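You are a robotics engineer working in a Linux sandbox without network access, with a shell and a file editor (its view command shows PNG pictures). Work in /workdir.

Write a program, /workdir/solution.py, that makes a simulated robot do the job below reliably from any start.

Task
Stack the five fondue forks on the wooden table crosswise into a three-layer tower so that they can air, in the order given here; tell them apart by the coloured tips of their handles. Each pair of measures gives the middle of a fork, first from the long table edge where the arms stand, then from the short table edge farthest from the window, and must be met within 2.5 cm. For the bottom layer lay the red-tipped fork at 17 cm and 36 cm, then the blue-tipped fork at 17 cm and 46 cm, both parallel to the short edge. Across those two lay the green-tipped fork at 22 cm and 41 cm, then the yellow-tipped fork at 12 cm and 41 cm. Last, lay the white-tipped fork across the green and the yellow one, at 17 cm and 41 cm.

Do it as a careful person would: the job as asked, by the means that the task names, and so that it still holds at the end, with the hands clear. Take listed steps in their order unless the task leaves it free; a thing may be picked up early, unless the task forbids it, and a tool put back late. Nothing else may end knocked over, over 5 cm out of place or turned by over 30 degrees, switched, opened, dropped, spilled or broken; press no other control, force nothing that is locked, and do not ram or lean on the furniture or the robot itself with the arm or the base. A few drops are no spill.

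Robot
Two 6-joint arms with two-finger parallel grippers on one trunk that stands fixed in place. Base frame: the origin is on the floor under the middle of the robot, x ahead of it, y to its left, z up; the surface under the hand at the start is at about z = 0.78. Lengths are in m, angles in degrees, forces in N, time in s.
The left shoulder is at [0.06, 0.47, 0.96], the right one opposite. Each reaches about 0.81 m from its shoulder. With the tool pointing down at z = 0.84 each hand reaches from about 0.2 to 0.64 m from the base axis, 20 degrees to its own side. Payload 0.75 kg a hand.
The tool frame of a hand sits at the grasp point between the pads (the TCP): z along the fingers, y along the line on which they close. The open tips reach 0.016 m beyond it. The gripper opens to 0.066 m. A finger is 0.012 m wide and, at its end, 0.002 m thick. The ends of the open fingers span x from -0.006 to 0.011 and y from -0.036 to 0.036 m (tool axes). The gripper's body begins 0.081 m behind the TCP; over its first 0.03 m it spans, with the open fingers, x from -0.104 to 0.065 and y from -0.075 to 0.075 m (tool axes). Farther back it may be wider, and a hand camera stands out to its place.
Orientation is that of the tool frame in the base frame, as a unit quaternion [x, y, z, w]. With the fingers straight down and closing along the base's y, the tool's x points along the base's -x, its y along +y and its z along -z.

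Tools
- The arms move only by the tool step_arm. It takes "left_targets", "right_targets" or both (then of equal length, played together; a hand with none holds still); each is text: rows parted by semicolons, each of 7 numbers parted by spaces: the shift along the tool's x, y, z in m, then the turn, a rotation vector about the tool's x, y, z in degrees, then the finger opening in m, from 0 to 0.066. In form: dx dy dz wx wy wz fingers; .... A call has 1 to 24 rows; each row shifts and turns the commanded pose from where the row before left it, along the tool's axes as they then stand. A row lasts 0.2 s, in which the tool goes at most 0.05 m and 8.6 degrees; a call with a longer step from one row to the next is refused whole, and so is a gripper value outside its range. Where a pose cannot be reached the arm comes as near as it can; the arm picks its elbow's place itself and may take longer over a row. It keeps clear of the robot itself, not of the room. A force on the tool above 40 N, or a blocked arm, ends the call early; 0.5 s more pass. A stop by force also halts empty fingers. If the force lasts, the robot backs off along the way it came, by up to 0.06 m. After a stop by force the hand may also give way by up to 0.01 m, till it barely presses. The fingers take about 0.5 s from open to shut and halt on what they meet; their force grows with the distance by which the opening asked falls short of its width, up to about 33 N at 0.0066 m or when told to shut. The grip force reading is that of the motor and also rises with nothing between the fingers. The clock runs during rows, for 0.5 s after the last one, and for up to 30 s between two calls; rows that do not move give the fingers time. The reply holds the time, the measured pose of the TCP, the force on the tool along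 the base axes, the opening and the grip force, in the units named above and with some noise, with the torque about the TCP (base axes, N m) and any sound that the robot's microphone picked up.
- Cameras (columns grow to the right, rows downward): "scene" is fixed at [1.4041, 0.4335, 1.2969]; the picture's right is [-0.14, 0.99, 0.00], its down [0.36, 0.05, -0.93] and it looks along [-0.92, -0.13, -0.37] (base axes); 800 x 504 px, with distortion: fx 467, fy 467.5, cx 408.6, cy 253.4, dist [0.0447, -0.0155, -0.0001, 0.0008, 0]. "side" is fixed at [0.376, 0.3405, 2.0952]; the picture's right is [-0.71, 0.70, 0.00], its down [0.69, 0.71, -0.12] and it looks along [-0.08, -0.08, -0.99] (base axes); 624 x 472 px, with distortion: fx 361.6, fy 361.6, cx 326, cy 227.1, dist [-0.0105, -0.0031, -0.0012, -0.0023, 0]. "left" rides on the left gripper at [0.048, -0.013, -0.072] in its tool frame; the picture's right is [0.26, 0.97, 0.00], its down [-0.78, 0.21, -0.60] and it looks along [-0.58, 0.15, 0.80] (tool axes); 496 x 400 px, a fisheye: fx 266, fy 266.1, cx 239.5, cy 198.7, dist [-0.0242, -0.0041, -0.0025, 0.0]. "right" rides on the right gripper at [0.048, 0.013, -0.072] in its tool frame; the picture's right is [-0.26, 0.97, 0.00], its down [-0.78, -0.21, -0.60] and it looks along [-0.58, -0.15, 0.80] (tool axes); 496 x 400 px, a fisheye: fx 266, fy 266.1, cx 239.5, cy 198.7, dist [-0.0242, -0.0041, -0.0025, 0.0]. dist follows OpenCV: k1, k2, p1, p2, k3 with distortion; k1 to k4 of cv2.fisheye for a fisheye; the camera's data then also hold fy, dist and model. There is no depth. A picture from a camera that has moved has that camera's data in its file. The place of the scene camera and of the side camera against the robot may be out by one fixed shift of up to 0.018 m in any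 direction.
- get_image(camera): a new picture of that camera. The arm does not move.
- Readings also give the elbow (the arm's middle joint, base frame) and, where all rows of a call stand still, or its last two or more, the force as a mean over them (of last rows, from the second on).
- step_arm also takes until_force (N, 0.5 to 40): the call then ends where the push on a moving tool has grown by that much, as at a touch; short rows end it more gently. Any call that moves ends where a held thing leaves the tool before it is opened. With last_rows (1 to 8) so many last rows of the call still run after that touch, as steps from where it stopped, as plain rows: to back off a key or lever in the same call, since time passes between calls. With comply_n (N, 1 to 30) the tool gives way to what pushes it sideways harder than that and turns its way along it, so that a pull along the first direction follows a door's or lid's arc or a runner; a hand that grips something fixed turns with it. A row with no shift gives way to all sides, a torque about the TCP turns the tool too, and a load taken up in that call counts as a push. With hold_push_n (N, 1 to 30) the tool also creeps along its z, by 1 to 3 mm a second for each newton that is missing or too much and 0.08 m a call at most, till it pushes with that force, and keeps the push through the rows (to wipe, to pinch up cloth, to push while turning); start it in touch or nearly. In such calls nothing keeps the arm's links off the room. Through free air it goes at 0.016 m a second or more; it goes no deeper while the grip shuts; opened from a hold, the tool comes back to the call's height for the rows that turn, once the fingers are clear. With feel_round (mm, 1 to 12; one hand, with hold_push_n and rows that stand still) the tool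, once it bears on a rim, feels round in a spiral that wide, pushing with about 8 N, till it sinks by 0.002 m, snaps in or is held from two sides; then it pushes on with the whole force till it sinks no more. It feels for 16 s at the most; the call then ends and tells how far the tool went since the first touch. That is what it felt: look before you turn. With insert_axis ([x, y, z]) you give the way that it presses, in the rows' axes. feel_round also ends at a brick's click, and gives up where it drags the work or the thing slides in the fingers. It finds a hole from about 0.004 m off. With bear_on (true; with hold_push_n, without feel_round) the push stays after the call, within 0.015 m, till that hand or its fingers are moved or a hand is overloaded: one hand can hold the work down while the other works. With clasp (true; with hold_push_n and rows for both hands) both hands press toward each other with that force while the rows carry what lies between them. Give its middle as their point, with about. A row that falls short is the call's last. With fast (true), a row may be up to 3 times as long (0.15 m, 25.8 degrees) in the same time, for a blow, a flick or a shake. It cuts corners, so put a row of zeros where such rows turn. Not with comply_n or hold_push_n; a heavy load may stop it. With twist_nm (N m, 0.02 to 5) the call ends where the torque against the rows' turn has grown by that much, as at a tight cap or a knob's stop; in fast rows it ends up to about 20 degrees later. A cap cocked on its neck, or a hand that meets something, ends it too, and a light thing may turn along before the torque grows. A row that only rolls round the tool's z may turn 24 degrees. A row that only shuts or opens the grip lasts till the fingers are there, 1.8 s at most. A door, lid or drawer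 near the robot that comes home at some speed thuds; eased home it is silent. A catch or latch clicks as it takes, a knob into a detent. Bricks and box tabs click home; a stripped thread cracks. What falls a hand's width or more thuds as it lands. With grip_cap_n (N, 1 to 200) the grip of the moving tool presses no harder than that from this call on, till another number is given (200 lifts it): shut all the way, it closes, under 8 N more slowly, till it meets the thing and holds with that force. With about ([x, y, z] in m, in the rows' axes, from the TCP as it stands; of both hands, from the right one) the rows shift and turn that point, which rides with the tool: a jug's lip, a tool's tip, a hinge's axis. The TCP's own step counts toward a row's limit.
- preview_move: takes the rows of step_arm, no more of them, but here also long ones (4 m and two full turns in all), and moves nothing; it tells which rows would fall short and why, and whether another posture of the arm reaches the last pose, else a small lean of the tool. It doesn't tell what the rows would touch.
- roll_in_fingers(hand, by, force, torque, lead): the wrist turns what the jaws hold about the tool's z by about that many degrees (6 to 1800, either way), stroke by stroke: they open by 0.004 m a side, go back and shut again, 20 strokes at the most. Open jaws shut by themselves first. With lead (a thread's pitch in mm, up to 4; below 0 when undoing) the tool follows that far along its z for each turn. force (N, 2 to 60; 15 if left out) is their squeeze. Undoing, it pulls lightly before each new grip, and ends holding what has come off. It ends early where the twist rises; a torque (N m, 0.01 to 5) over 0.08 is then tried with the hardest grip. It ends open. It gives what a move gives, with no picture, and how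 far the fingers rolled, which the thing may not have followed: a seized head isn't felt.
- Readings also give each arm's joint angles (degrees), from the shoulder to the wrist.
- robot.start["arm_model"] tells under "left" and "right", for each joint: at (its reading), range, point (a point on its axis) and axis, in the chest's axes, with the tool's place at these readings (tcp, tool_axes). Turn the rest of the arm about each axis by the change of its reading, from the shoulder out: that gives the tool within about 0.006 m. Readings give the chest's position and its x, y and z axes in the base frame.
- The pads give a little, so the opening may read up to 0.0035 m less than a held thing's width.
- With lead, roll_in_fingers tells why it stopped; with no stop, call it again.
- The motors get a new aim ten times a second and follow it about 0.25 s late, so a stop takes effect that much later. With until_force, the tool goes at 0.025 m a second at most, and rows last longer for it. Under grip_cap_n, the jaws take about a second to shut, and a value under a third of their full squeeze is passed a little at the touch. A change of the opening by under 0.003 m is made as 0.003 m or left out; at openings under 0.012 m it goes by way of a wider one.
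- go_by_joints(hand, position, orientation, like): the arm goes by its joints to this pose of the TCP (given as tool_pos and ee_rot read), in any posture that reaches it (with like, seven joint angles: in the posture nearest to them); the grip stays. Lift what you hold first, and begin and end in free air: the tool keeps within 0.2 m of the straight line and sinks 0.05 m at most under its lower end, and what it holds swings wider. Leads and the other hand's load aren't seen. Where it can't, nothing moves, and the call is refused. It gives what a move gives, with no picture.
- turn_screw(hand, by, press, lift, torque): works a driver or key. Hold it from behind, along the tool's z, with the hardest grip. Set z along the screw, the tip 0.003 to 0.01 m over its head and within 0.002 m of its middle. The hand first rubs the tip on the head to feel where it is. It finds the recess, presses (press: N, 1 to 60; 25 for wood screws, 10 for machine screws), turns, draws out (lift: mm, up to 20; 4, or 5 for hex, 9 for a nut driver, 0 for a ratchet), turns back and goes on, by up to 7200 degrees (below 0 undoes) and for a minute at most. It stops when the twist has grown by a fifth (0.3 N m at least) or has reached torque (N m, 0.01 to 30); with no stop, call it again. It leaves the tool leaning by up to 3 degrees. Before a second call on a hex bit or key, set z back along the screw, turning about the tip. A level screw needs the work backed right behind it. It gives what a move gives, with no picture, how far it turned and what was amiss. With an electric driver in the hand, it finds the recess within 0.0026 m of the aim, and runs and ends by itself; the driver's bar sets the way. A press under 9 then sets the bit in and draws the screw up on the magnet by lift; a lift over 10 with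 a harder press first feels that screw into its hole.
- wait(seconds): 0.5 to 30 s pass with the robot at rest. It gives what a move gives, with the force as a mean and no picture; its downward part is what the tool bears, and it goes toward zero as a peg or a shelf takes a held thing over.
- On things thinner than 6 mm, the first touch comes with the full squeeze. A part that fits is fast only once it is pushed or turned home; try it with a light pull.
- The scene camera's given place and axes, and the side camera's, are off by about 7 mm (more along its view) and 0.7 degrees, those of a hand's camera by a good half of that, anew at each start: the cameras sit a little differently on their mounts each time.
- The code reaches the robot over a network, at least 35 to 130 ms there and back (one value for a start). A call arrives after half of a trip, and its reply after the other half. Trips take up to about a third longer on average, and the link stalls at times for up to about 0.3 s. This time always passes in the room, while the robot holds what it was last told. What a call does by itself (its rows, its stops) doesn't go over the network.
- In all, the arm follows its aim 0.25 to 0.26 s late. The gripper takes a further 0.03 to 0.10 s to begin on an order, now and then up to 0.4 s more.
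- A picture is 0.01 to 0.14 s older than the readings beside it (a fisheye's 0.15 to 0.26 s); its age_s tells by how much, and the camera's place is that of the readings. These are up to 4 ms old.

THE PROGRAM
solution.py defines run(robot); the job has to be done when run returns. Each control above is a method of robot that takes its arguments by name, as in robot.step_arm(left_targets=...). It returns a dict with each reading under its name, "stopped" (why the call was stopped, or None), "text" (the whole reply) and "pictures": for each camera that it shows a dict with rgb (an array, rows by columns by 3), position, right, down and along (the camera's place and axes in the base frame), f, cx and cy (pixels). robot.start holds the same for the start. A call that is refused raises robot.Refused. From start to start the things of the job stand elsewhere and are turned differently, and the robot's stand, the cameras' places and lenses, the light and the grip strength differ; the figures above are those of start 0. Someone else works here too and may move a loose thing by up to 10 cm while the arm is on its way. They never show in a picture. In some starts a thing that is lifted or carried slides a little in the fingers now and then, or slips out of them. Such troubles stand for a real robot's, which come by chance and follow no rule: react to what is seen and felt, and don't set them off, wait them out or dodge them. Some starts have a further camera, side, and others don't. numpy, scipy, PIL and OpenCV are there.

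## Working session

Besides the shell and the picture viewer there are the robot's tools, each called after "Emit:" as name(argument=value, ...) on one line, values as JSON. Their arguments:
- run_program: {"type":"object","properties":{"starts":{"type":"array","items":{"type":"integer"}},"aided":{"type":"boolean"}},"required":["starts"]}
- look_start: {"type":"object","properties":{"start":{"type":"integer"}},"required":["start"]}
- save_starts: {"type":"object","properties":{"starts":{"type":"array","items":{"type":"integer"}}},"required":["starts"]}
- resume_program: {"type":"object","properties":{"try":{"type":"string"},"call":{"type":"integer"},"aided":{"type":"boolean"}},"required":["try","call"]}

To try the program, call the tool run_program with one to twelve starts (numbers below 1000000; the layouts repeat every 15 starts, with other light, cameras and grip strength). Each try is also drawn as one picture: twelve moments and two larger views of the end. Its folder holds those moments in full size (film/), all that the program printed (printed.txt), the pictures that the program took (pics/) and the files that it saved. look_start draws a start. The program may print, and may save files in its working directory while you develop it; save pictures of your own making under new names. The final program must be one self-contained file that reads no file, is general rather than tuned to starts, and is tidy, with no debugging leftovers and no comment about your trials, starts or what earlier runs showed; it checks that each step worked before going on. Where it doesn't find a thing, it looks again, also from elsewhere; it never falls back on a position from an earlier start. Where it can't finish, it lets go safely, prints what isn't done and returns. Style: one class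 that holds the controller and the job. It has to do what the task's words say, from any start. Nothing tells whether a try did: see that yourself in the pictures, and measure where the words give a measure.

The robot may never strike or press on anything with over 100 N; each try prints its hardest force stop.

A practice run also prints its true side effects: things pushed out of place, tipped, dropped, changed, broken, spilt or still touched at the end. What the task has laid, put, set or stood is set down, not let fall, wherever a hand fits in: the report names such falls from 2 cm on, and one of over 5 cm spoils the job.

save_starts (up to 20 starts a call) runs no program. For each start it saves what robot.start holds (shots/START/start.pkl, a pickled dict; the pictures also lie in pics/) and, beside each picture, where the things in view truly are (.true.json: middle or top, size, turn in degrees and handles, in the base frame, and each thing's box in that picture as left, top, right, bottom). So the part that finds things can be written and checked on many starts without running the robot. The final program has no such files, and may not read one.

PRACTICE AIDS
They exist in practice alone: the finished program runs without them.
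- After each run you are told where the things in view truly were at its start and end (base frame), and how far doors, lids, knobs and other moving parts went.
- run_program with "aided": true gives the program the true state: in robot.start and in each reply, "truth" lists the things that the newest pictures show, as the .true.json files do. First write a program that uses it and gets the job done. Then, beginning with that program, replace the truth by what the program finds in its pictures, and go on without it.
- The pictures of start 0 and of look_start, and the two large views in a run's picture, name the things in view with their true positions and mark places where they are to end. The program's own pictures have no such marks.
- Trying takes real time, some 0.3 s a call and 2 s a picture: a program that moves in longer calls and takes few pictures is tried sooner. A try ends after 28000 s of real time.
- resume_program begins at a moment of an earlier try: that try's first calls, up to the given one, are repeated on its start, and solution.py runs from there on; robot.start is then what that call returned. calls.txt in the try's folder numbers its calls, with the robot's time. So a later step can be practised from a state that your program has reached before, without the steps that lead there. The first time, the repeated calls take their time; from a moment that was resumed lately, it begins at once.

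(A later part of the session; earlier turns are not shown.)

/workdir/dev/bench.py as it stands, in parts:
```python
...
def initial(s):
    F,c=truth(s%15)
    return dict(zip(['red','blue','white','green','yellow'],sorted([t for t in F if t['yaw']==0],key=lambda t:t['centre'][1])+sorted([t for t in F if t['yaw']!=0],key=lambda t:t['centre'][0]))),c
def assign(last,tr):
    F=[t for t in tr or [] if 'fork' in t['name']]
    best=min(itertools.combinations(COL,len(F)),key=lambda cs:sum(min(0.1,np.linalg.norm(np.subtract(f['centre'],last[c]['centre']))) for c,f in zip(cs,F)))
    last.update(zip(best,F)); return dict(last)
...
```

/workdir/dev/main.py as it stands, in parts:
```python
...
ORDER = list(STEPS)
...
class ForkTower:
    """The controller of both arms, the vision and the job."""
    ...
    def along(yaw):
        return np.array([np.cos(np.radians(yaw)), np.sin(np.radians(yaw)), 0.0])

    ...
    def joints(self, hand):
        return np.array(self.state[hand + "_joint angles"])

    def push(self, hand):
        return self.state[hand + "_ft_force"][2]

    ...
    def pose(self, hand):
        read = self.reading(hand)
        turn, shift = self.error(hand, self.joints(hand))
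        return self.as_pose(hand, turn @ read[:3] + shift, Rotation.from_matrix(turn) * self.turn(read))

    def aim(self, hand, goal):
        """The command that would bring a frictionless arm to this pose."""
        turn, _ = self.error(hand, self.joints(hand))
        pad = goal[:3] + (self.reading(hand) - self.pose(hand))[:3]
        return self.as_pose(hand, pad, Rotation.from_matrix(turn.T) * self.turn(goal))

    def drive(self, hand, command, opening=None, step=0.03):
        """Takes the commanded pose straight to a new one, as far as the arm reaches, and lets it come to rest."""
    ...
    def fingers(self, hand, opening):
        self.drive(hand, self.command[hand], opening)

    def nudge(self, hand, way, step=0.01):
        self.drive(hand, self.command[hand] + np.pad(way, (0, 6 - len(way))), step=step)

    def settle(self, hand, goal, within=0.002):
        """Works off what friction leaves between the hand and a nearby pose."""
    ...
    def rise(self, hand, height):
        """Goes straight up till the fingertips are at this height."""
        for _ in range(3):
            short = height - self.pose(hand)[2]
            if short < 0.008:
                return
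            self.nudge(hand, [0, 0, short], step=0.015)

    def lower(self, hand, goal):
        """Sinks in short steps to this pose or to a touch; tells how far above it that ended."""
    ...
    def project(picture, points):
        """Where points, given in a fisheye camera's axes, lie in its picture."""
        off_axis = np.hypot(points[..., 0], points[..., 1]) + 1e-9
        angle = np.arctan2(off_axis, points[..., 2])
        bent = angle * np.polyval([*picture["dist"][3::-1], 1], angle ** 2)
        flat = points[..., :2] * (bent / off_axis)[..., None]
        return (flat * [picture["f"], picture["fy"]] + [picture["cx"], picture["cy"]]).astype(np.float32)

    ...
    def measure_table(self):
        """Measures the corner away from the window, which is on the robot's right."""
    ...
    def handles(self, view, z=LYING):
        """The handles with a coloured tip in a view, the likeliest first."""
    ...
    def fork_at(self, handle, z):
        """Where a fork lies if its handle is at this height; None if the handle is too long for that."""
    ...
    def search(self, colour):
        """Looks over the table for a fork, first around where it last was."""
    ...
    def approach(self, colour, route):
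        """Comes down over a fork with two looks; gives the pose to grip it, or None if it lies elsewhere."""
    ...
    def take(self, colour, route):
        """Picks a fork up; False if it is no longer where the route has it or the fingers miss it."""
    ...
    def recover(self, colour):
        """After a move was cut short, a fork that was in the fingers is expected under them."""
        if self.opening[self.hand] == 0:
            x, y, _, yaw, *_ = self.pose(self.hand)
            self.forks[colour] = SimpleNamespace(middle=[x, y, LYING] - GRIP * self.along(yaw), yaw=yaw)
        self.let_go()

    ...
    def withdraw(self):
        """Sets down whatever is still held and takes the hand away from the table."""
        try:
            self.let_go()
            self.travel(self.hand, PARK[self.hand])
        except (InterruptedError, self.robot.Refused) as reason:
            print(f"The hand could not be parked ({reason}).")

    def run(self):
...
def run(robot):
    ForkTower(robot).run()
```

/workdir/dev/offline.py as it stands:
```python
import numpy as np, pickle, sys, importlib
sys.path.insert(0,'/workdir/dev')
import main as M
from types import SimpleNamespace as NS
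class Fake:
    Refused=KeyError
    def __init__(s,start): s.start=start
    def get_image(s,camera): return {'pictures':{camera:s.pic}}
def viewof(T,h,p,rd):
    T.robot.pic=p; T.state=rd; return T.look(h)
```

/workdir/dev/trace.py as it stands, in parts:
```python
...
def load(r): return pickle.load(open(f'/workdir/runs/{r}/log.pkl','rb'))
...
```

View /workdir/v/o.png

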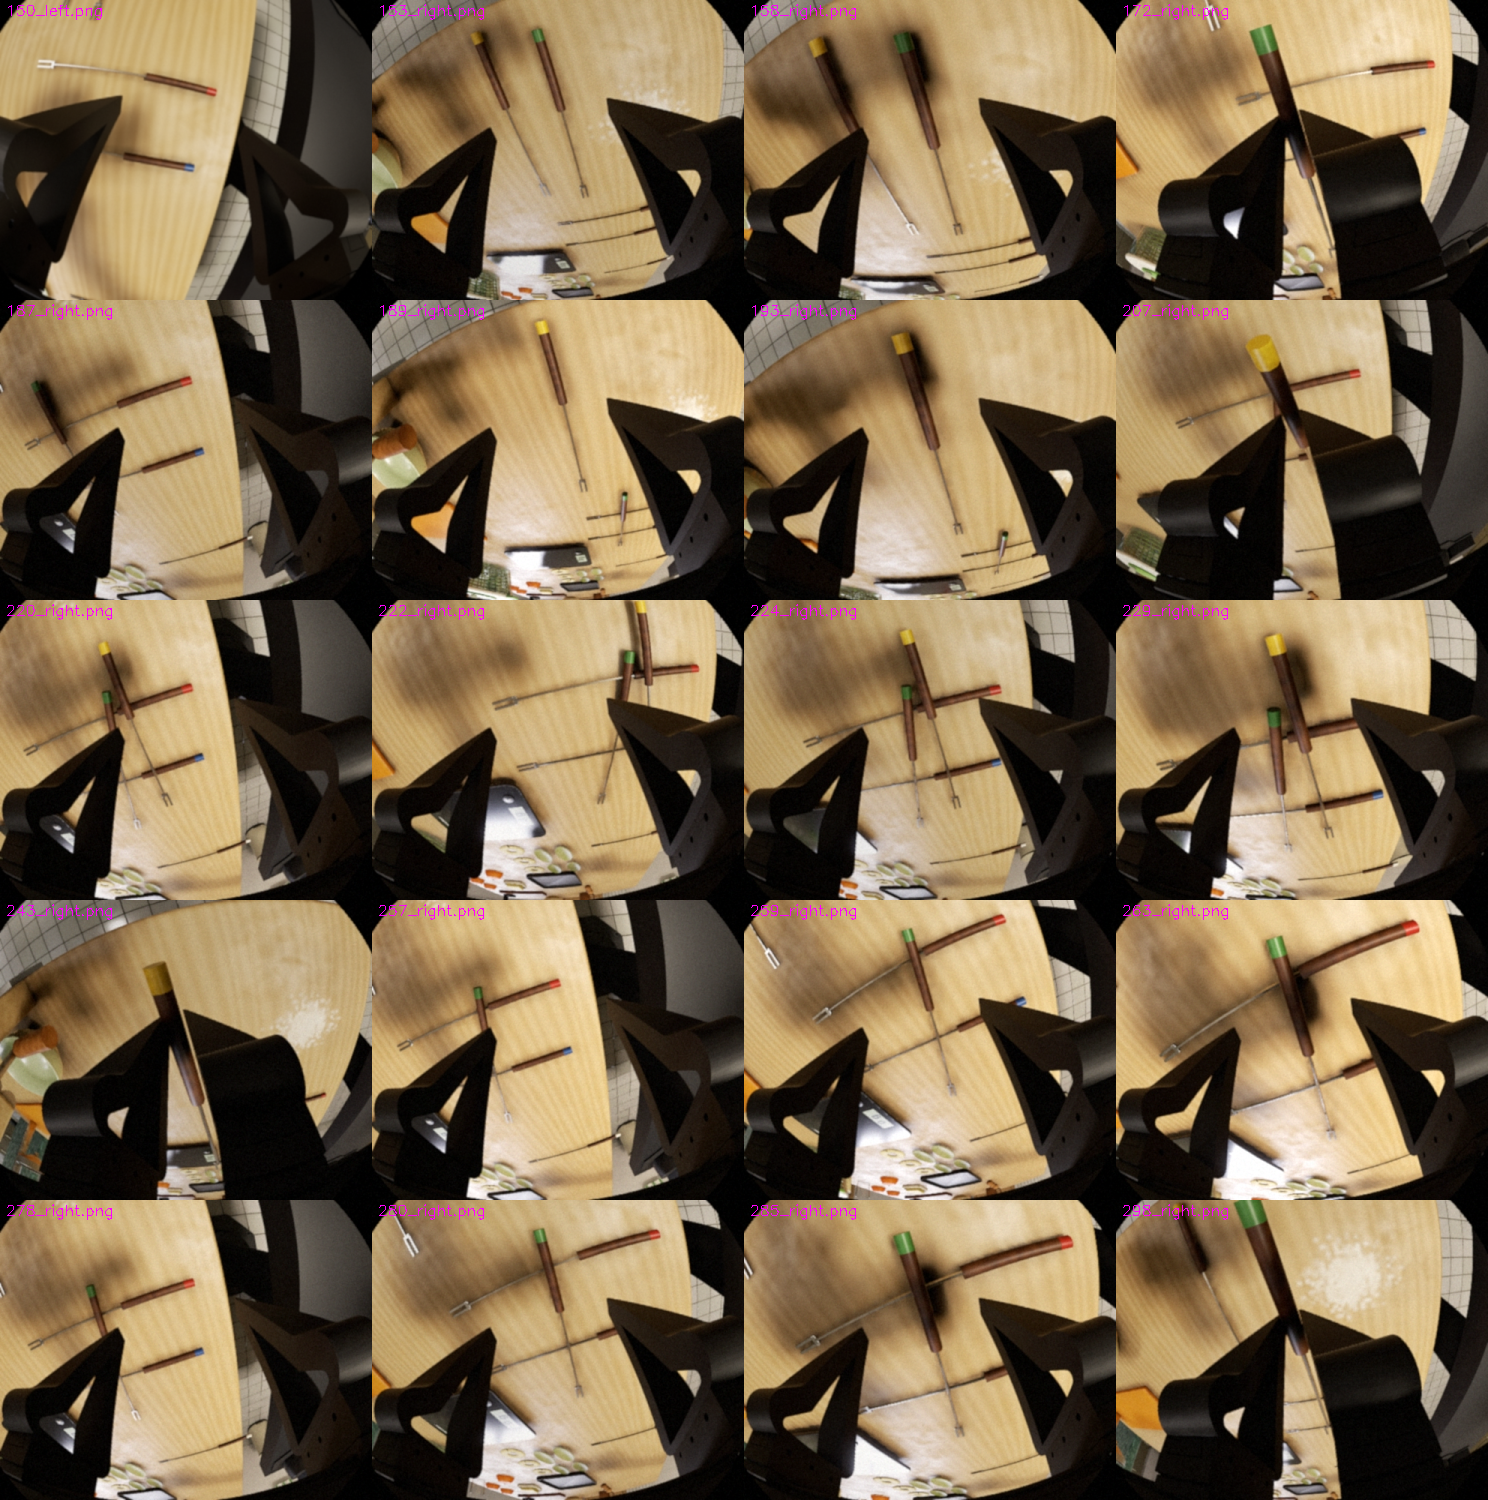

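```bash
cd /workdir/runs; cat 010_start45/printed.txt 010_start54/printed.txt; cd ../dev; cat replay.py; cat t13.py; export OMP_NUM_THREADS=1; python t13.py 007 008 009 2>&1 | tail -32 | cut -c1-200
```

```text
w 0.006 0 off -1.6 above 0.1 F14 3/-0.3/F14:0,4 11/0.2/F15:0,12 20/0.0/F14:0,22 | 0 -> 0 yaw 0.0
w 0.01 0 off -0.2 above 0.4 F21 3/-0.4/F18:1,4 10/-0.2/F17:1,12 19/-0.3/F15:1,21 | 0 -> 0 yaw 0.0
w 0.006 0.002 off -0.4 above 0.2 F14 8/-1.4/F7:0,-1 17/-1.9/F4:0,-1 26/-2.5/F5:0,-1 | 0 -> 0 yaw 1.0
w 0.01 0.002 off -0.9 above 0.0 F26 2/-0.0/F24:1,2 16/-4.7/F8:90,13 25/-5.5/F5:90,13 | 0 -> 90 yaw 5.0
w 0.006 -0.002 off 1.3 above 1.3 F11 8/0.1/F8:90,8 16/-0.2/F8:90,16 25/-0.0/F7:90,26 | 90 -> 90 yaw 5.0
w 0.003 0 off 2.4 above 1.2 F4 7/0.3/F4:90,6 17/0.0/F2:90,6 25/0.9/F2:90,6 | 90 -> 90 yaw 5.0
w 0.006 0 off 2.3 above 1.2 F14 6/0.1/F14:88,5 15/-0.1/F10:89,14 23/0.1/F11:89,22 | 90 -> 90 yaw 5.0
w 0.01 0 off 2.4 above 1.2 F26 7/-0.0/F22:87,6 16/0.1/F21:88,15 25/0.1/F19:87,24 | 90 -> 90 yaw 5.0
y 0.006 0 off 1.9 above -2.8 F6 2/-0.4/F6:0,4 11/-0.3/F6:0,12 19/-0.1/F6:0,21 | 0 -> 0 yaw 90.0
y 0.01 0 off 0.1 above -2.5 F9 7/-7.2/F6:0,10 13/-10.4/F1:0,16 21/-10.2/F1:0,24 | 0 -> 0 yaw 86.0
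y 0.006 0.002 off 3.0 above -2.1 F6 2/-0.7/F7:0,4 10/-0.9/F6:0,12 19/-0.5/F7:0,21 | 0 -> 0 yaw 86.0
y 0.01 0.002 off 2.3 above -2.2 F13 -2/-0.6/F12:0,0 5/-0.5/F11:0,7 15/-0.3/F10:0,16 | 0 -> 0 yaw 86.0
y 0.006 -0.002 off -3.6 above -2.3 F9 8/-0.0/F6:36,4 15/-3.4/F3:90,7 24/-3.5/F2:90,7 | 0 -> 90 yaw 86.0
y 0.003 0 off 0.6 above -4.8 F5 5/-1.5/F3:90,-1 14/-0.8/F2:90,-1 23/-1.0/F2:90,-1 | 90 -> 90 yaw 85.0
y 0.006 0 off 0.1 above -1.3 F9 6/-4.3/F3:180,4 15/-4.5/F3:180,4 24/-4.8/F2:180,4 | 90 -> 180 yaw 83.0
y 0.01 0 off 0.6 above -2.4 F6 6/-8.6/F2:90,-1 15/-9.0/F3:90,-1 24/-9.1/F1:90,-1 | 180 -> 90 yaw 83.0
w 0.006 0 off -2.4 above -1.0 F10 0/-0.2/F14:0,0 9/-0.4/F12:1,8 18/-0.2/F10:1,17 | 0 -> 0 yaw 0.0
w 0.01 0 off -1.3 above -1.1 F21 -0/-0.4/F18:0,-1 8/-0.3/F15:1,8 17/-0.3/F16:1,16 | 0 -> 0 yaw 0.0
w 0.006 0.002 off 1.8 above -0.8 F13 1/-0.2/F12:1,2 10/-0.2/F13:3,9 24/-2.6/F5:90,20 | 0 -> 90 yaw 2.0
w 0.01 0.002 off 2.1 above 0.3 F22 0/-0.7/F20:92,-0 15/-5.2/F6:180,9 23/-6.9/F5:180,9 | 90 -> 180 yaw 3.0
w 0.006 -0.002 off -2.0 above -0.7 F9 6/-0.2/F9:180,5 15/-0.1/F7:180,14 25/-0.2/F5:180,24 | 180 -> 180 yaw 4.0
w 0.003 0 off 0.2 above -0.6 F4 8/0.3/F4:180,2 16/-0.4/F2:180,2 26/0.4/F3:180,2 | 180 -> 180 yaw 4.0
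w 0.006 0 off 0.9 above -0.7 F11 6/-0.4/F10:179,5 15/-0.4/F10:179,14 24/-0.2/F9:179,23 | 180 -> 180 yaw 4.0
w 0.01 0 off 2.6 above -0.8 F16 5/-0.5/F15:179,5 15/-0.6/F15:179,14 24/-0.5/F13:179,24 | 180 -> 180 yaw 4.0
y 0.006 0 off -1.6 above -0.5 F11 4/-0.2/F8:0,3 12/-0.2/F8:0,11 21/-0.1/F9:0,20 | 0 -> 0 yaw 90.0
y 0.01 0 off -0.2 above -0.5 F12 -0/-0.2/F10:0,-1 9/-0.1/F11:0,8 18/-0.1/F10:0,17 | 0 -> 0 yaw 90.0
y 0.006 0.002 off 1.8 above -0.3 F7 1/-0.3/F7:1,2 10/-0.4/F7:0,10 19/-0.4/F6:1,19 | 0 -> 0 yaw 91.0
y 0.01 0.002 off 1.0 above -0.5 F12 -1/-0.2/F11:1,-2 8/-0.3/F11:1,7 17/-0.0/F11:1,16 | 0 -> 0 yaw 91.0
y 0.006 -0.002 off -0.4 above -0.5 F11 7/-0.1/F10:0,7 15/-0.1/F10:0,15 24/-0.2/F10:0,24 | 0 -> 0 yaw 91.0
y 0.003 0 off -0.2 above -0.3 F4 7/-0.2/F2:0,-1 15/-0.1/F1:0,-1 24/0.3/F2:0,-1 | 0 -> 0 yaw 91.0
y 0.006 0 off 0.8 above -0.7 F12 6/0.2/F10:0,8 15/-0.0/F9:0,17 23/0.0/F9:0,25 | 0 -> 0 yaw 91.0
y 0.01 0 off 1.1 above -0.3 F12 10/-0.1/F8:38,7 14/-8.3/F2:90,0 23/-9.2/F2:90,0 | 0 -> 90 yaw 93.0
from offline import *
from trace import load
def replay(r,cal=True):
    L=load(r); T=M.ForkTower(Fake(L[0][1])); out=[]; rd=L[0][1]
    for e in L:
        if e[0]=='leave' and e[1][-1]=='measure_table' and cal: T.table=e[3]['table'];T.offsets=e[3]['offsets']
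        if e[0]=='step_arm': rd=e[3]
        if e[0]=='get_image': h=e[2]['camera']; out.append(NS(h=h,p=e[3]['pictures'][h],rd=rd,stack=e[1],truth=e[3].get('truth')))
    return T,out
from bench import *
import glob
for d in sorted(sum((glob.glob(f'/workdir/runs/{a}*') for a in sys.argv[1:]),[])):
    run=os.path.basename(d); L=load(run); last,c=initial(int(run.split('start')[1]))
    for e in L[1:]:
        if e[0]=='truth': assign(last,e[2])
        if e[0]=='get_image': assign(last,e[3].get('truth'))
    print(run,[(last[k]['centre'][2],last[k]['tilt']) for k in COL])
print(last['red'])
007_start1 [(0.785, 0), (0.785, 0), (0.789, 0), (0.795, 0), (0.796, 3)]
007_start10 [(0.785, 0), (0.785, 0), (0.789, 0), (0.795, 0), (0.796, 3)]
007_start11 [(0.785, 0), (0.785, 0), (0.789, 0), (0.795, 0), (0.796, 3)]
007_start12 [(0.785, 0), (0.785, 0), (0.789, 0), (0.795, 0), (0.796, 3)]
007_start13 [(0.785, 0), (0.785, 0), (0.789, 0), (0.795, 0), (0.796, 4)]
007_start14 [(0.785, 0), (0.785, 0), (0.789, 0), (0.795, 0), (0.796, 3)]
007_start2 [(0.785, 0), (0.785, 0), (0.789, 0), (0.795, 0), (0.796, 3)]
007_start4 [(0.785, 0), (0.785, 0), (0.789, 0), (0.795, 0), (0.796, 3)]
007_start5 [(0.785, 0), (0.785, 0), (0.789, 0), (0.795, 0), (0.796, 3)]
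007_start6 [(0.785, 0), (0.785, 0), (0.789, 0), (0.795, 0), (0.796, 3)]
007_start7 [(0.785, 0), (0.785, 0), (0.789, 0), (0.785, 0), (0.785, 0)]
007_start8 [(0.785, 0), (0.785, 0), (0.789, 0), (0.795, 0), (0.796, 3)]
008_start18 [(0.785, 0), (0.784, 178), (0.791, 2), (0.795, 90), (0.798, 4)]
008_start21 [(0.785, 0), (0.785, 0), (0.789, 0), (0.795, 0), (0.796, 3)]
008_start22 [(0.785, 0), (0.785, 0), (0.789, 0), (0.795, 0), (0.796, 3)]
008_start26 [(0.785, 0), (0.785, 90), (0.791, 90), (0.795, 90), (0.801, 2)]
009_start13 [(0.785, 0), (0.785, 0), (0.789, 0), (0.795, 0), (0.796, 3)]
009_start30 [(0.785, 0), (0.785, 0), (0.789, 0), (0.795, 0), (0.796, 3)]
009_start31 [(0.785, 0), (0.785, 0), (0.789, 0), (0.795, 0), (0.796, 3)]
009_start32 [(0.785, 0), (0.785, 0), (0.789, 0), (0.795, 0), (0.796, 3)]
009_start33 [(0.785, 0), (0.785, 0), (0.789, 0), (0.795, 0), (0.796, 3)]
009_start34 [(0.785, 0), (0.785, 0), (0.789, 0), (0.795, 0), (0.796, 3)]
009_start35 [(0.785, 0), (0.785, 0), (0.789, 0), (0.795, 0), (0.796, 3)]
009_start36 [(0.785, 0), (0.785, 0), (0.789, 0), (0.795, 0), (0.796, 3)]
009_start38 [(0.785, 0), (0.785, 0), (0.789, 0), (0.795, 0), (0.796, 3)]
009_start39 [(0.785, 0), (0.785, 0), (0.789, 0), (0.795, 0), (0.796, 3)]
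009_start41 [(0.785, 0), (0.785, 0), (0.789, 0), (0.795, 0), (0.796, 3)]
009_start7 [(0.785, 0), (0.785, 0), (0.786, 177), (0.795, 0), (0.798, 1)]
{'name': 'fondue fork', 'centre': [0.423, -0.095, 0.785], 'size': [0.24, 0.011, 0.01], 'yaw': 0.0, 'tilt': 0, 'foot_top_z': [0.78, 0.79]}
```

```bash
cd /workdir/dev; cat > exp_roll2.py <<'EOF'

# ---- development only: roll experiments
def _state(self, hand, colour):
    f = self.forks[colour]
    tr = [t for t in self.robot.get_image(camera=hand)['truth'] if 'fork' in t['name']]
    t = min(tr, key=lambda t: np.linalg.norm(np.subtract(t['centre'], f.middle)))
    return t
def _find(self, colour, grip):
    pick = None
    while pick is None:
        route = self.route(self.forks[colour], self.forks[colour], grip)
        pick = self.approach(colour, route)
    return route, pick
def _run(self):
    self.measure_table()
    for colour in ORDER:
        if colour not in self.forks: self.search(colour)
    for colour in ('white', 'green'):
        for k, offset in enumerate([0.004, 0.005, 0.006, 0.004, 0.005, 0.006]):
            side = 1 if k % 2 == 0 else -1
            route, pick = _find(self, colour, -0.06)
            h = route.hand; t0 = _state(self, h, colour)
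            aside = side * self.along(pick[3] + 90)
            top = pick.copy(); top[2] += 0.010; top[:3] += offset * aside; top[4] = 0
            try:
                self.fingers(h, 0); self.settle(h, top + [0, 0, 0.015, 0, 0, 0], 0.001); above = self.lower(h, top); p0 = self.pose(h)
                t1 = _state(self, h, colour)
                self.nudge(h, [0, 0, -0.007]); f0 = self.push(h); log = []
                for _ in range(2):
                    self.nudge(h, 0.012 * aside, step=0.003); t = _state(self, h, colour); p = self.pose(h)
                    log.append('%.0f/%.1f/F%.0f:%d,%.0f' % ((p - p0)[:3] @ aside * 1000, (p - p0)[2] * 1000, self.push(h), t['tilt'], np.subtract(t['centre'], t0['centre']) @ aside * 1000))
                self.rise(h, 0.82)
            except InterruptedError as e:
                print('stop', e); self.rise(h, 0.83); continue
            t = _state(self, h, colour)
            print('V1', colour[0], offset, 'off %.1f/%.1f above %.1f t%d F%.0f' % ((p0 - pick)[:3] @ aside * 1000, (p0[:3] - t0['centre']) @ aside * 1000, above * 1000, t1['tilt'], f0), *log, '|', t0['tilt'], '->', t['tilt'], 'yaw', t['yaw'])
        for theta in (44, 50, 55, 50):
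            while True:
                route = self.route(self.forks[colour], self.forks[colour])
                try:
                    if self.take(colour, route): break
                except InterruptedError as e:
                    print('stop', e); self.recover(colour)
            h = route.hand; t0 = _state(self, h, colour)
            place = route.place.copy(); place[4] = -theta
            try:
                across = self.aim(h, place); across[2] = self.command[h][2]; self.drive(h, across)
                above = place + [0, 0, 0.018, 0, 0, 0]
                self.drive(h, self.aim(h, above), step=0.01); self.settle(h, above)
                ab = self.lower(h, place); p0 = self.pose(h); t1 = _state(self, h, colour)
                self.fingers(h, 0.02); t2 = _state(self, h, colour)
                self.nudge(h, 0.02 * self.along(place[3] + 90) + [0, 0, 0.006], step=0.004); t3 = _state(self, h, colour)
                self.rise(h, 0.83)
            except InterruptedError as e:
                print('stop', e); self.recover(colour); continue
            t = _state(self, h, colour)
            print('V2', colour[0], theta, 'roll %.0f above %.1f' % (p0[4], ab * 1000), 'joints', self.joints(h).round(), [(x['tilt'], x['centre'][2]) for x in (t0, t1, t2, t3, t)], 'yaw', t['yaw'], t['centre'])
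    self.withdraw()
ForkTower.run = _run
EOF
cat main.py exp_roll2.py tail0.py > ../solution.py
```

```text
(no output)
```

Emit:
run_program(starts=[45,54], aided=true)

```text
start 45: the program crashed; ended at 306 s after 259 calls; force stops 2, the hardest at 43 N; side effects: fondue fork is still touched; picture: runs/012_start45/film.png
truly, at the start (base frame, m): fondue fork middle [0.386, 0.159, 0.785], turned 0.0 degrees; table edge top [0.39, 0.4, 0.78], turned 0.0 degrees; fondue fork middle [0.352, 0.209, 0.785], turned 0.0 degrees; fondue fork middle [0.435, -0.252, 0.785], turned 90.0 degrees; fondue fork middle [0.553, -0.308, 0.785], turned 90.0 degrees; fondue fork middle [0.363, 0.373, 0.785], turned 0.0 degrees; chicory leaf middle [0.546, 0.316, 0.785], turned -89.0 degrees; kitchen scale tare button middle [0.574, 0.045, 0.799], slid to -0.0 (shut 0.0, open 0.002); chicory leaf middle [0.6, 0.318, 0.785], turned -91.0 degrees; kitchen scale middle [0.66, 0.1, 0.789], turned -90.0 degrees; chicory leaf middle [0.541, 0.443, 0.785], turned -90.0 degrees; apple ring middle [0.672, 0.276, 0.784], turned -97.0 degrees; chicory leaf middle [0.602, 0.442, 0.785], turned -91.0 degrees; apple ring middle [0.672, 0.365, 0.784], turned -96.0 degrees; apple ring middle [0.673, 0.454, 0.784], turned -114.0 degrees
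truly, at the end (base frame, m): fondue fork middle [0.386, 0.159, 0.785], turned 0.0 degrees; table edge top [0.39, 0.4, 0.78], turned 0.0 degrees; fondue fork middle [0.352, 0.209, 0.785], turned 0.0 degrees; fondue fork middle [0.435, -0.252, 0.785], turned 90.0 degrees; fondue fork middle [0.553, -0.308, 0.785], turned 90.0 degrees; fondue fork middle [0.371, 0.382, 0.794], turned 5.0 degrees; chicory leaf middle [0.541, 0.443, 0.785], turned -90.0 degrees; chicory leaf middle [0.546, 0.316, 0.785], turned -89.0 degrees; chicory leaf middle [0.6, 0.318, 0.785], turned -91.0 degrees; chicory leaf middle [0.602, 0.442, 0.785], turned -91.0 degrees; apple ring middle [0.672, 0.365, 0.784], turned -96.0 degrees; apple ring middle [0.673, 0.454, 0.784], turned -114.0 degrees; flake roller crank middle [0.684, -0.39, 0.882], turned to -0.0 degrees (shut 0.0, open 360.0); apple ring middle [0.672, 0.276, 0.784], turned -97.0 degrees; small baking sheet middle [0.64, 0.63, 0.789], turned 90.0 degrees; kitchen scale tare button middle [0.574, 0.045, 0.799], slid to -0.0 (shut 0.0, open 0.002)
truly, parts that move: kitchen scale tare button slides from 0 (shut) to 2 (open) mm: -0 at the start, -0 to -0 on the way, -0 at the end; flake roller crank turns from 0 (shut) to 360 (open) degrees: -0 at the start, -0 to -0 on the way, -0 at the end
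se(h); t1 = _state(self, h, colour)
  File "solution.py", line 903, in g
    r = f(self, *a, **k)
  File "solution.py", line 244, in lower
    self.nudge(hand, [*(miss[:2] * (above > 0.012)), -sink], step=0.004)
    ~~~~~~~~~~^^^^^^^^^^^^^^^^^^^^^^^^^^^^^^^^^^^^^^^^^^^^^^^^^^^^^^^^^^
  File "solution.py", line 207, in nudge
    self.drive(hand, self.command[hand] + np.pad(way, (0, 6 - len(way))), step=step)
    ~~~~~~~~~~^^^^^^^^^^^^^^^^^^^^^^^^^^^^^^^^^^^^^^^^^^^^^^^^^^^^^^^^^^^^^^^^^^^^^^
  File "solution.py", line 903, in g
    r = f(self, *a, **k)
  File "solution.py", line 196, in drive
    raise InterruptedError(self.state["stopped"])
InterruptedError: stopped in row 4 (left hand): the force on the tool passed its limit at 41 N (the readings are from after the stop); the commanded pose is now the measured one

During handling of the above exception, another exception occurred:

Traceback (most recent call last):
  File "solution.py", line 916, in run
    ForkTower(px).run()
    ~~~~~~~~~~~~~~~~~^^
  File "solution.py", line 880, in _run
    print('stop', e); self.recover(colour); continue
                      ~~~~~~~~~~~~^^^^^^^^
  File "solution.py", line 903, in g
    r = f(self, *a, **k)
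  File "solution.py", line 716, in recover
    self.let_go()
    ~~~~~~~~~~~^^
  File "solution.py", line 707, in let_go
    self.lower(hand, np.r_[self.pose(hand)[:2], LYING, self.pose(hand)[3:]])
    ~~~~~~~~~~^^^^^^^^^^^^^^^^^^^^^^^^^^^^^^^^^^^^^^^^^^^^^^^^^^^^^^^^^^^^^^
  File "solution.py", line 903, in g
    r = f(self, *a, **k)
  File "solution.py", line 244, in lower
    self.nudge(hand, [*(miss[:2] * (above > 0.012)), -sink], step=0.004)
    ~~~~~~~~~~^^^^^^^^^^^^^^^^^^^^^^^^^^^^^^^^^^^^^^^^^^^^^^^^^^^^^^^^^^
  File "solution.py", line 207, in nudge
    self.drive(hand, self.command[hand] + np.pad(way, (0, 6 - len(way))), step=step)
    ~~~~~~~~~~^^^^^^^^^^^^^^^^^^^^^^^^^^^^^^^^^^^^^^^^^^^^^^^^^^^^^^^^^^^^^^^^^^^^^^
  File "solution.py", line 903, in g
    r = f(self, *a, **k)
  File "solution.py", line 196, in drive
    raise InterruptedError(self.state["stopped"])
InterruptedError: stopped in row 3 (left hand): the force on the tool passed its limit at 43 N (the readings are from after the stop); the commanded pose is now the measured one

start 54: the program ran to its end; ended at 738 s after 621 calls; force stops 0; side effects: none; picture: runs/012_start54/film.png
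truly, at the start (base frame, m): fondue fork middle [0.405, 0.191, 0.785], turned 0.0 degrees; table edge top [0.44, 0.45, 0.78], turned 0.0 degrees; fondue fork middle [0.433, 0.262, 0.785], turned 0.0 degrees; fondue fork middle [0.495, -0.27, 0.785], turned 90.0 degrees; fondue fork middle [0.55, -0.216, 0.785], turned 90.0 degrees; fondue fork middle [0.438, 0.308, 0.785], turned 0.0 degrees; chicory leaf middle [0.596, 0.366, 0.785], turned -89.0 degrees; kitchen scale tare button middle [0.624, 0.095, 0.799], slid to -0.0 (shut 0.0, open 0.002); chicory leaf middle [0.65, 0.368, 0.785], turned -91.0 degrees; chicory leaf middle [0.591, 0.493, 0.785], turned -90.0 degrees; kitchen scale middle [0.71, 0.15, 0.789], turned -90.0 degrees; apple ring middle [0.722, 0.326, 0.784], turned -97.0 degrees; chicory leaf middle [0.652, 0.492, 0.785], turned -91.0 degrees; apple ring middle [0.722, 0.415, 0.784], turned -96.0 degrees
truly, at the end (base frame, m): fondue fork middle [0.405, 0.191, 0.785], turned 0.0 degrees; table edge top [0.44, 0.45, 0.78], turned 0.0 degrees; fondue fork middle [0.433, 0.262, 0.785], turned 0.0 degrees; fondue fork middle [0.48, -0.277, 0.785], turned 94.0 degrees; fondue fork middle [0.55, -0.216, 0.785], turned 90.0 degrees; fondue fork middle [0.427, 0.296, 0.785], turned 5.0 degrees; chicory leaf middle [0.596, 0.366, 0.785], turned -89.0 degrees; chicory leaf middle [0.591, 0.493, 0.785], turned -90.0 degrees; chicory leaf middle [0.65, 0.368, 0.785], turned -91.0 degrees; chicory leaf middle [0.652, 0.492, 0.785], turned -91.0 degrees; flake roller crank middle [0.734, -0.34, 0.882], turned to -0.0 degrees (shut 0.0, open 360.0)
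truly, parts that move: kitchen scale tare button slides from 0 (shut) to 2 (open) mm: -0 at the start, -0 to -0 on the way, -0 at the end; flake roller crank turns from 0 (shut) to 360 (open) degrees: -0 at the start, -0 to -0 on the way, -0 at the end
V1 w 0.004 off 3.9/2.9 above -0.7 t0 F13 9/-1.8/F6:62,7 22/-5.9/F1:90,11 | 0 -> 90 yaw 1.0
V1 w 0.005 off 5.4/6.7 above 0.1 t90 F8 11/-3.2/F2:0,9 23/-3.3/F3:0,9 | 90 -> 0 yaw -1.0
V1 w 0.006 off 4.8/4.1 above -0.9 t3 F13 9/-3.4/F6:0,0 23/-6.7/F2:0,0 | 0 -> 0 yaw 0.0
V1 w 0.004 off 5.1/6.9 above -1.0 t0 F10 9/-5.0/F4:90,7 21/-4.8/F3:90,7 | 0 -> 90 yaw -2.0
V1 w 0.005 off 3.7/2.4 above 0.0 t89 F12 10/-2.7/F6:0,8 23/-5.8/F2:0,8 | 90 -> 0 yaw 0.0
V1 w 0.006 off 7.6/8.3 above -4.6 t0 F7 10/-5.6/F3:0,-1 22/-5.7/F3:0,-1 | 0 -> 0 yaw 0.0
V2 w 44 roll -44 above 1.7 joints [ -1.  16.   0. 131.  58.  52. -46.] [(0, 0.785), (44, 0.788), (0, 0.785), (0, 0.785), (0, 0.785)] yaw 2.0 [0.436, 0.304, 0.785]
V2 w 50 roll -50 above 1.6 joints [ -4.  19.   0. 131.  62.  58. -52.] [(0, 0.785), (50, 0.788), (0, 0.785), (0, 0.785), (0, 0.785)] yaw 2.0 [0.432, 0.304, 0.785]
V2 w 55 roll -55 above 5.7 joints [ -4.  20.   0. 133.  68.  59. -56.] [(0, 0.785), (55, 0.792), (0, 0.785), (0, 0.785), (0, 0.785)] yaw 3.0 [0.433, 0.296, 0.785]
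V2 w 50 roll -50 above 1.7 joints [ -2.  18.   0. 134.  67.  54. -53.] [(0, 0.785), (50, 0.788), (0, 0.785), (0, 0.785), (0, 0.785)] yaw 5.0 [0.427, 0.296, 0.785]
V1 g 0.004 off 4.1/6.2 above -0.3 t6 F12 12/-6.5/F4:90,10 20/-9.9/F1:90,10 | 0 -> 90 yaw 93.0
V1 g 0.005 off 6.3/3.7 above 0.6 t90 F10 7/-6.2/F3:0,-0 19/-5.9/F3:0,-0 | 90 -> 0 yaw 93.0
V1 g 0.006 off 6.1/8.6 above -0.2 t11 F10 10/-6.9/F3:90,8 19/-9.9/F-0:90,8 | 0 -> 90 yaw 93.0
V1 g 0.004 off 4.9/2.7 above 0.8 t90 F8 7/-4.8/F3:0,3 20/-5.7/F3:0,3 | 90 -> 0 yaw 92.0
V1 g 0.005 off 6.0/8.2 above -0.5 t10 F11 13/-9.1/F1:90,9 21/-9.6/F-0:90,9 | 0 -> 90 yaw 95.0
V1 g 0.006 off 8.8/6.0 above -2.7 t90 F6 10/-4.3/F2:90,0 22/-5.0/F2:90,0 | 90 -> 90 yaw 95.0
V2 g 44 roll -43 above 3.8 joints [  26.   12.    0.  136. -122.   17.   45.] [(0, 0.785), (133, 0.787), (90, 0.785), (90, 0.785), (90, 0.785)] yaw 94.0 [0.475, -0.272, 0.785]
V2 g 50 roll -50 above 4.0 joints [  28.   14.    0.  140. -140.   26.   64.] [(0, 0.785), (140, 0.788), (90, 0.785), (90, 0.785), (90, 0.785)] yaw 94.0 [0.476, -0.274, 0.785]
V2 g 55 roll -55 above 7.0 joints [  29.   16.    0.  141. -146.   33.   72.] [(0, 0.785), (144, 0.791), (90, 0.785), (90, 0.785), (90, 0.785)] yaw 93.0 [0.48, -0.273, 0.785]
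V2 g 50 roll -50 above 3.8 joints [  27.   15.    0.  139. -139.   26.   64.] [(0, 0.785), (139, 0.788), (90, 0.785), (90, 0.785), (90, 0.785)] yaw 94.0 [0.48, -0.277, 0.785]
```

```bash
cd /workdir/runs; grep -E "^V|^stop" 012_start45/printed.txt; cd ../dev; cat trace.py | head -30; cat offline.py; cat det2.py | head -20
```

```text
V1 w 0.004 off 2.8/1.7 above 0.4 t0 F16 10/-2.5/F7:71,9 22/-4.6/F2:90,11 | 0 -> 90 yaw 3.0
V1 w 0.005 off 5.9/7.7 above -5.1 t90 F8 10/-4.0/F2:90,-2 22/-3.4/F2:90,-2 | 90 -> 90 yaw 2.0
V1 w 0.006 off 4.9/3.4 above 1.2 t97 F20 10/-3.7/F5:90,-4 22/-6.1/F2:90,-4 | 90 -> 90 yaw 3.0
V1 w 0.004 off 4.8/6.3 above 1.0 t90 F17 10/-4.8/F3:0,5 22/-4.2/F2:0,5 | 90 -> 0 yaw 1.0
V1 w 0.005 off 4.1/2.5 above 0.3 t0 F15 11/-2.1/F7:0,-0 22/-3.7/F3:0,-0 | 0 -> 0 yaw 2.0
V1 w 0.006 off 7.0/9.1 above -3.0 t0 F7 11/-3.5/F3:0,0 22/-3.1/F2:0,0 | 0 -> 0 yaw 2.0
V2 w 44 roll -44 above 5.1 joints [-17.  10.   0. 143.  52.  59. -59.] [(1, 0.878), (44, 0.789), (0, 0.785), (0, 0.785), (0, 0.785)] yaw 3.0 [0.37, 0.375, 0.785]
V2 w 50 roll -50 above 5.5 joints [-20.  14.   0. 142.  54.  63. -66.] [(1, 0.879), (50, 0.789), (0, 0.785), (0, 0.785), (0, 0.785)] yaw 4.0 [0.367, 0.375, 0.785]
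stop stopped in row 4 (left hand): the force on the tool passed its limit at 41 N (the readings are from after the stop); the commanded pose is now the measured one
import pickle,sys,numpy as np
from types import SimpleNamespace as NS
np.set_printoptions(precision=3,suppress=True,linewidth=200)
def load(r): return pickle.load(open(f'/workdir/runs/{r}/log.pkl','rb'))
def fk(tr): return [(*t['centre'],t['yaw'],t['tilt']) for t in tr if 'fork' in t['name']]
def P(p): return '[%.3f %.3f %.4f %.0f %.1f %.1f]'%tuple(p)
if __name__=='__main__':
    L=load(sys.argv[1]); t0,t1=float(sys.argv[2]),float(sys.argv[3]); lev=int(sys.argv[4]) if len(sys.argv)>4 else 0
    t=0;hand='left';npic=0;tr=[]
    for e in L[1:]:
        if e[0]=='step_arm':
            t=e[3]['time_s']; hand=list(e[2])[0].split('_')[0]; r=e[3]
            if t0<=t<=t1 and r['stopped']: print('   STOP',t,r['stopped'])
        if e[0]=='get_image': npic+=1; tr=e[3].get('truth',[])
        if not t0<=t<=t1: continue
        if e[0]=='truth' and lev>=1: print('        truth',sorted(fk(e[2]),key=lambda f:np.hypot(f[0]-pose[0],f[1]-pose[1]))[:2])
        if e[0]=='enter' and e[1][-1] in('take','put','search','recover','inspect','free_place'): print('%.0f'%t,'>'.join(e[1][1:]),e[2])
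        if e[0]=='leave':
            n=e[1][-1];d=e[3];pose=d['pose'][hand]
            if n=='drive' and lev>=2: print('      ',e[1][-2],hand[0],P(pose),'lag',((pose-d['command'][hand])[:3]*1000).round(0),'F',r[hand+'_ft_force'],r[hand+'_opening'])
            if n in('settle','lower','rise','fingers') and lev==1: print('      ',n,hand[0],P(pose),e[2],r[hand+'_opening'])
            if n=='note': print('    pic',npic,hand[0],P(pose),{c:'%.3f %.3f %.0f'%(*d['forks'][c].middle[:2],d['forks'][c].yaw) for c in e[2]})
            if n in('take','in_hand'): print('    ',n,'->',e[2])
            if n=='free_place': print('    ->',e[2][0].hand,e[2][0].grip,round(e[2][0].cost,1),P(e[2][0].pick),P(e[2][0].place))
            if n=='measure_table': print('table',d['table'],{h:o.round(1) for h,o in d['offsets'].items()},{c:'%.3f %.3f %.0f'%(*f.middle[:2],f.yaw) for c,f in d['forks'].items()})
            if n=='inspect': print('    laid',d['laid'])
import numpy as np, pickle, sys, importlib
sys.path.insert(0,'/workdir/dev')
import main as M
from types import SimpleNamespace as NS
class Fake:
    Refused=KeyError
    def __init__(s,start): s.start=start
    def get_image(s,camera): return {'pictures':{camera:s.pic}}
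def viewof(T,h,p,rd):
    T.robot.pic=p; T.state=rd; return T.look(h)
from fing2 import *
import warnings; warnings.filterwarnings('ignore')
from types import SimpleNamespace as NS
def unproj(p,uv):
    x=(uv[...,0]-p['cx'])/p['f'];y=(uv[...,1]-p['cy'])/p['fy'];td=np.hypot(x,y);th=td.copy();d=p['dist']
    for _ in range(8): t2=th*th; th=td/(1+t2*(d[0]+t2*(d[1]+t2*(d[2]+t2*d[3]))))
    s=np.sin(th)/np.maximum(td,1e-9); return np.stack([x*s,y*s,np.cos(th)],-1)
def view(p,rd,h,off):
    Rm,tm=mount(p,rd,h); T=Rot.from_quat(rd[h+'_ee_rot']).as_matrix()
    f=prep(p); m=cv2.dilate(mask(p,Rm,tm+off,rd[h+'_opening']),np.ones((5,5)))>0
    yy,xx=np.mgrid[:400,:496]; m|=np.hypot(xx-p['cx'],yy-p['cy'])>268
    f[m]=np.nan
    return NS(p=p,f=f,R=camR(p),t=np.array(p['position'])+T@off,tcp=np.array(rd[h+'_tool_pos']),T=T,h=h,q=np.array(rd[h+'_joint angles']))
def det(v,z=0.785,R=None,t=None,res=0.002):
    R=v.R if R is None else R;t=v.t if t is None else t
    g=np.arange(-0.36,0.36,res)
    X,Y=np.meshgrid(t[0]+g,t[1]+g,indexing='ij')
    red=sample(v.p,v.f[...,0],np.dstack([X,Y,0*X+z]),R,t)
    ok=np.isfinite(red)&(np.hypot(X-t[0],Y-t[1])<2.0*(t[2]-z)); red=np.clip(np.where(ok,red,0),-0.05,0.6).astype(np.float32); ok=ok.astype(np.float32)
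    red=cv2.GaussianBlur(red,(0,0),0.7);okb=cv2.GaussianBlur(ok,(0,0),0.7)
```

```bash
cd /workdir/dev; export OMP_NUM_THREADS=1; cat > faces.py <<'EOF'
# collects first and second approach views with the true tilt
from bench import *
import glob
def collect(run):
    L=load(run); T=M.ForkTower(Fake(L[0][1])); rd=L[0][1]; last,c=initial(int(run.split('start')[1])); out=[]; k=0
    for e in L[1:]:
        if e[0]=='leave' and e[1][-1]=='measure_table': T.table=e[3]['table'];T.offsets=e[3]['offsets']
        if e[0]=='step_arm': rd=e[3]
        if e[0]=='truth': assign(last,e[2])
        if e[0]=='get_image':
            k+=1; h=e[2]['camera']; assign(last,e[3].get('truth'))
            if rd[h+'_opening']<0.06 or 'survey' in e[1]: continue
            T.state=rd; p=T.pose(h)
            for col,t in last.items():
                a=T.along(p[3]); d=p[:3]-t['centre']
                if abs(d@T.along(p[3]+90))<0.05 and -0.14<d@a<-0.03 and abs(np.sin(np.radians(t['yaw']-p[3])))<0.2 and 0.06<d[2]<0.125 and 'inspect' not in e[1] and t['centre'][2]<0.787:
                    out.append(NS(run=run,k=k,h=h,p=e[3]['pictures'][h],rd=rd,col=col,t=t))
    return (L[0][1],T.table,T.offsets,out)
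if __name__=='__main__':
    runs=[os.path.basename(d) for d in sorted(sum((glob.glob(f'/workdir/runs/{a}*') for a in sys.argv[1:]),[]))]
    for r in runs:
        D=collect(r); pickle.dump(D,open(f'cache/face_{r}.pkl','wb'))
        print(r,' '.join('%d%s%s'%(v.k,v.col[0],'' if v.t['tilt']<20 else ':%d'%v.t['tilt']) for v in D[3]))
EOF
python faces.py 007 008 009 010 012 2>&1 | cut -c1-330
```

```text
007_start1 10r 14b 14w 18g 22y 26w
007_start10 10r 11r 11b 15b 15w 19g 23y 27w
007_start11 11r 15b 19g 23y 26y 30w
007_start12 10r 14b 18g 22y 26w
007_start13 10r 14b 18g 22y 25y 29y 33w
007_start14 12r 16b 16w 20g 24y 28w
007_start2 10r 13r 17b 21g 25y 29w
007_start4 10r 14b 14w 18g 22y 26w
007_start5 10r 10b 14b 17b 21g 21y 25y 29w
007_start6 13r 13b 17b 21g 24g 28y 32w
007_start7 10r 12r 16b 20g 24y 28w 33r
007_start8 10r 14b 18g 18y 22y 26w
008_start18 10r 13r 17b 17w 21g 26y 30w 40b 54b 57b:90 60b:180 64w 64g 68y 71y:90 75w 78w
008_start21 13r 13b 15r 15b 19b 23g 27y 30y 34w 52b 56g 60y 64w
008_start22 10r 14b 18g 22y 26w 36b 50b 54g 58y
008_start26 10r 14b 18g 22y 26w 36b 48b 52g 56y:90 60y:90
009_start13 10r 14b 18g 21g 25y 29y 33w
009_start30 10r 10b 12r 16b 20g 24y 28w
009_start31 10r 14b 14w 18g 22y 26w
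009_start32 10r 14b 18g 22y 26w
009_start33 10r 13r 17b 17w 21g 25y 29w 32w
009_start34 10r 14b 14w 18y 22g 26y 30w
009_start35 10r 10b 14b 18g 18y 22y 25y 29w
009_start36 10r 10b 14b 18g 22y 26w
009_start38 10r 14b 18g 18y 22y 26w
009_start39 14r 18b 22g 26y 30w
009_start41 10r 14b 18g 22y 26w
009_start7 10r 14b 18g 21g:180 25y 29w
010_start45 10w 17w 18w 25w 26w 33w 40w:90 47w:90 48w:90 55w:90 62w:90 63w:90 70y 77y 78y 85y 86y 93y 94g 94y 101g 101y 102g 102y 109g 109y:90 116g 116y:90 123g 123y:180
010_start54 14b 14w 21b 21w 22w 29w 30w 37w:90 38w:90 45w:180 52w:180 53w:180 60w:180 67w:180 68w:180 75y 82y 83y 90y 91y 93y 100y 101y 108y 109y 112y 119y 120y 127y 134y 135y
012_start45 10w 17w:90 24w:90 31w:90 38w 45w 52w 59w 66w
012_start54 14b 14w 21b 21w:90 28w 35b 35w 42b 42w:90 49b 49w 56b 56w 63w 70b 70w 77b 77w 84g 91g:90 98g 105g:90 112g 119g:90 126g:90 133g:90 140g:90 147g:90
```

```bash
cd /workdir/dev; export OMP_NUM_THREADS=1; cat > fshow.py <<'EOF'
from bench import *
def loadf(run):
    st,tb,of,V=pickle.load(open(f'/workdir/dev/cache/face_{run}.pkl','rb')); T=M.ForkTower(Fake(st)); T.table,T.offsets=tb,of
    return T,V
def forkof(T,v):
    view=viewof(T,v.h,v.p,v.rd)
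    for h in T.handles(view):
        f=T.fork_at(h,M.LYING)
        if h.colour==v.col and f: return view,f
    return view,None
if __name__=='__main__':
    out=[]
    for a in sys.argv[1:]:
        run,k=a.split(':'); run=run[:3]+'_start'+run[3:]; T,V=loadf(run); v=[v for v in V if '%d%s'%(v.k,v.col[0])==k][0]
        view,f=forkof(T,v); al,sd=T.along(f.yaw),T.along(f.yaw+90)
        g=f.middle+np.arange(-0.06,0.14,0.00017)[None,:,None]*al+np.arange(0.012,-0.0121,-0.00017)[:,None,None]*sd
        im=cv2.remap(v.p['rgb'],T.project(v.p,(g-view.eye)@view.axes),None,cv2.INTER_CUBIC); im[70,::8]=(0,255,255)
        for x in (0,0.05,0.09,0.10,0.11,0.12,0.13): im[-8:,int((x+0.06)/0.00017)]=(255,0,0)
        e=view.eye-f.middle
        cv2.putText(im,'%s tilt %d along %.3f side %.3f up %.3f'%(a,v.t['tilt'],e@al,e@sd,e[2]),(5,14),0,0.5,(0,0,255),1); out.append(im)
    cv2.imwrite('/workdir/v/o.png',np.vstack(out)[...,::-1])
EOF
python fshow.py 01054:14w 01054:37w 01054:45w 01254:84g 01254:91g 0097:21g 00818:57b 00818:60b 00934:22g 00941:14b
```

```text
(no output)
```

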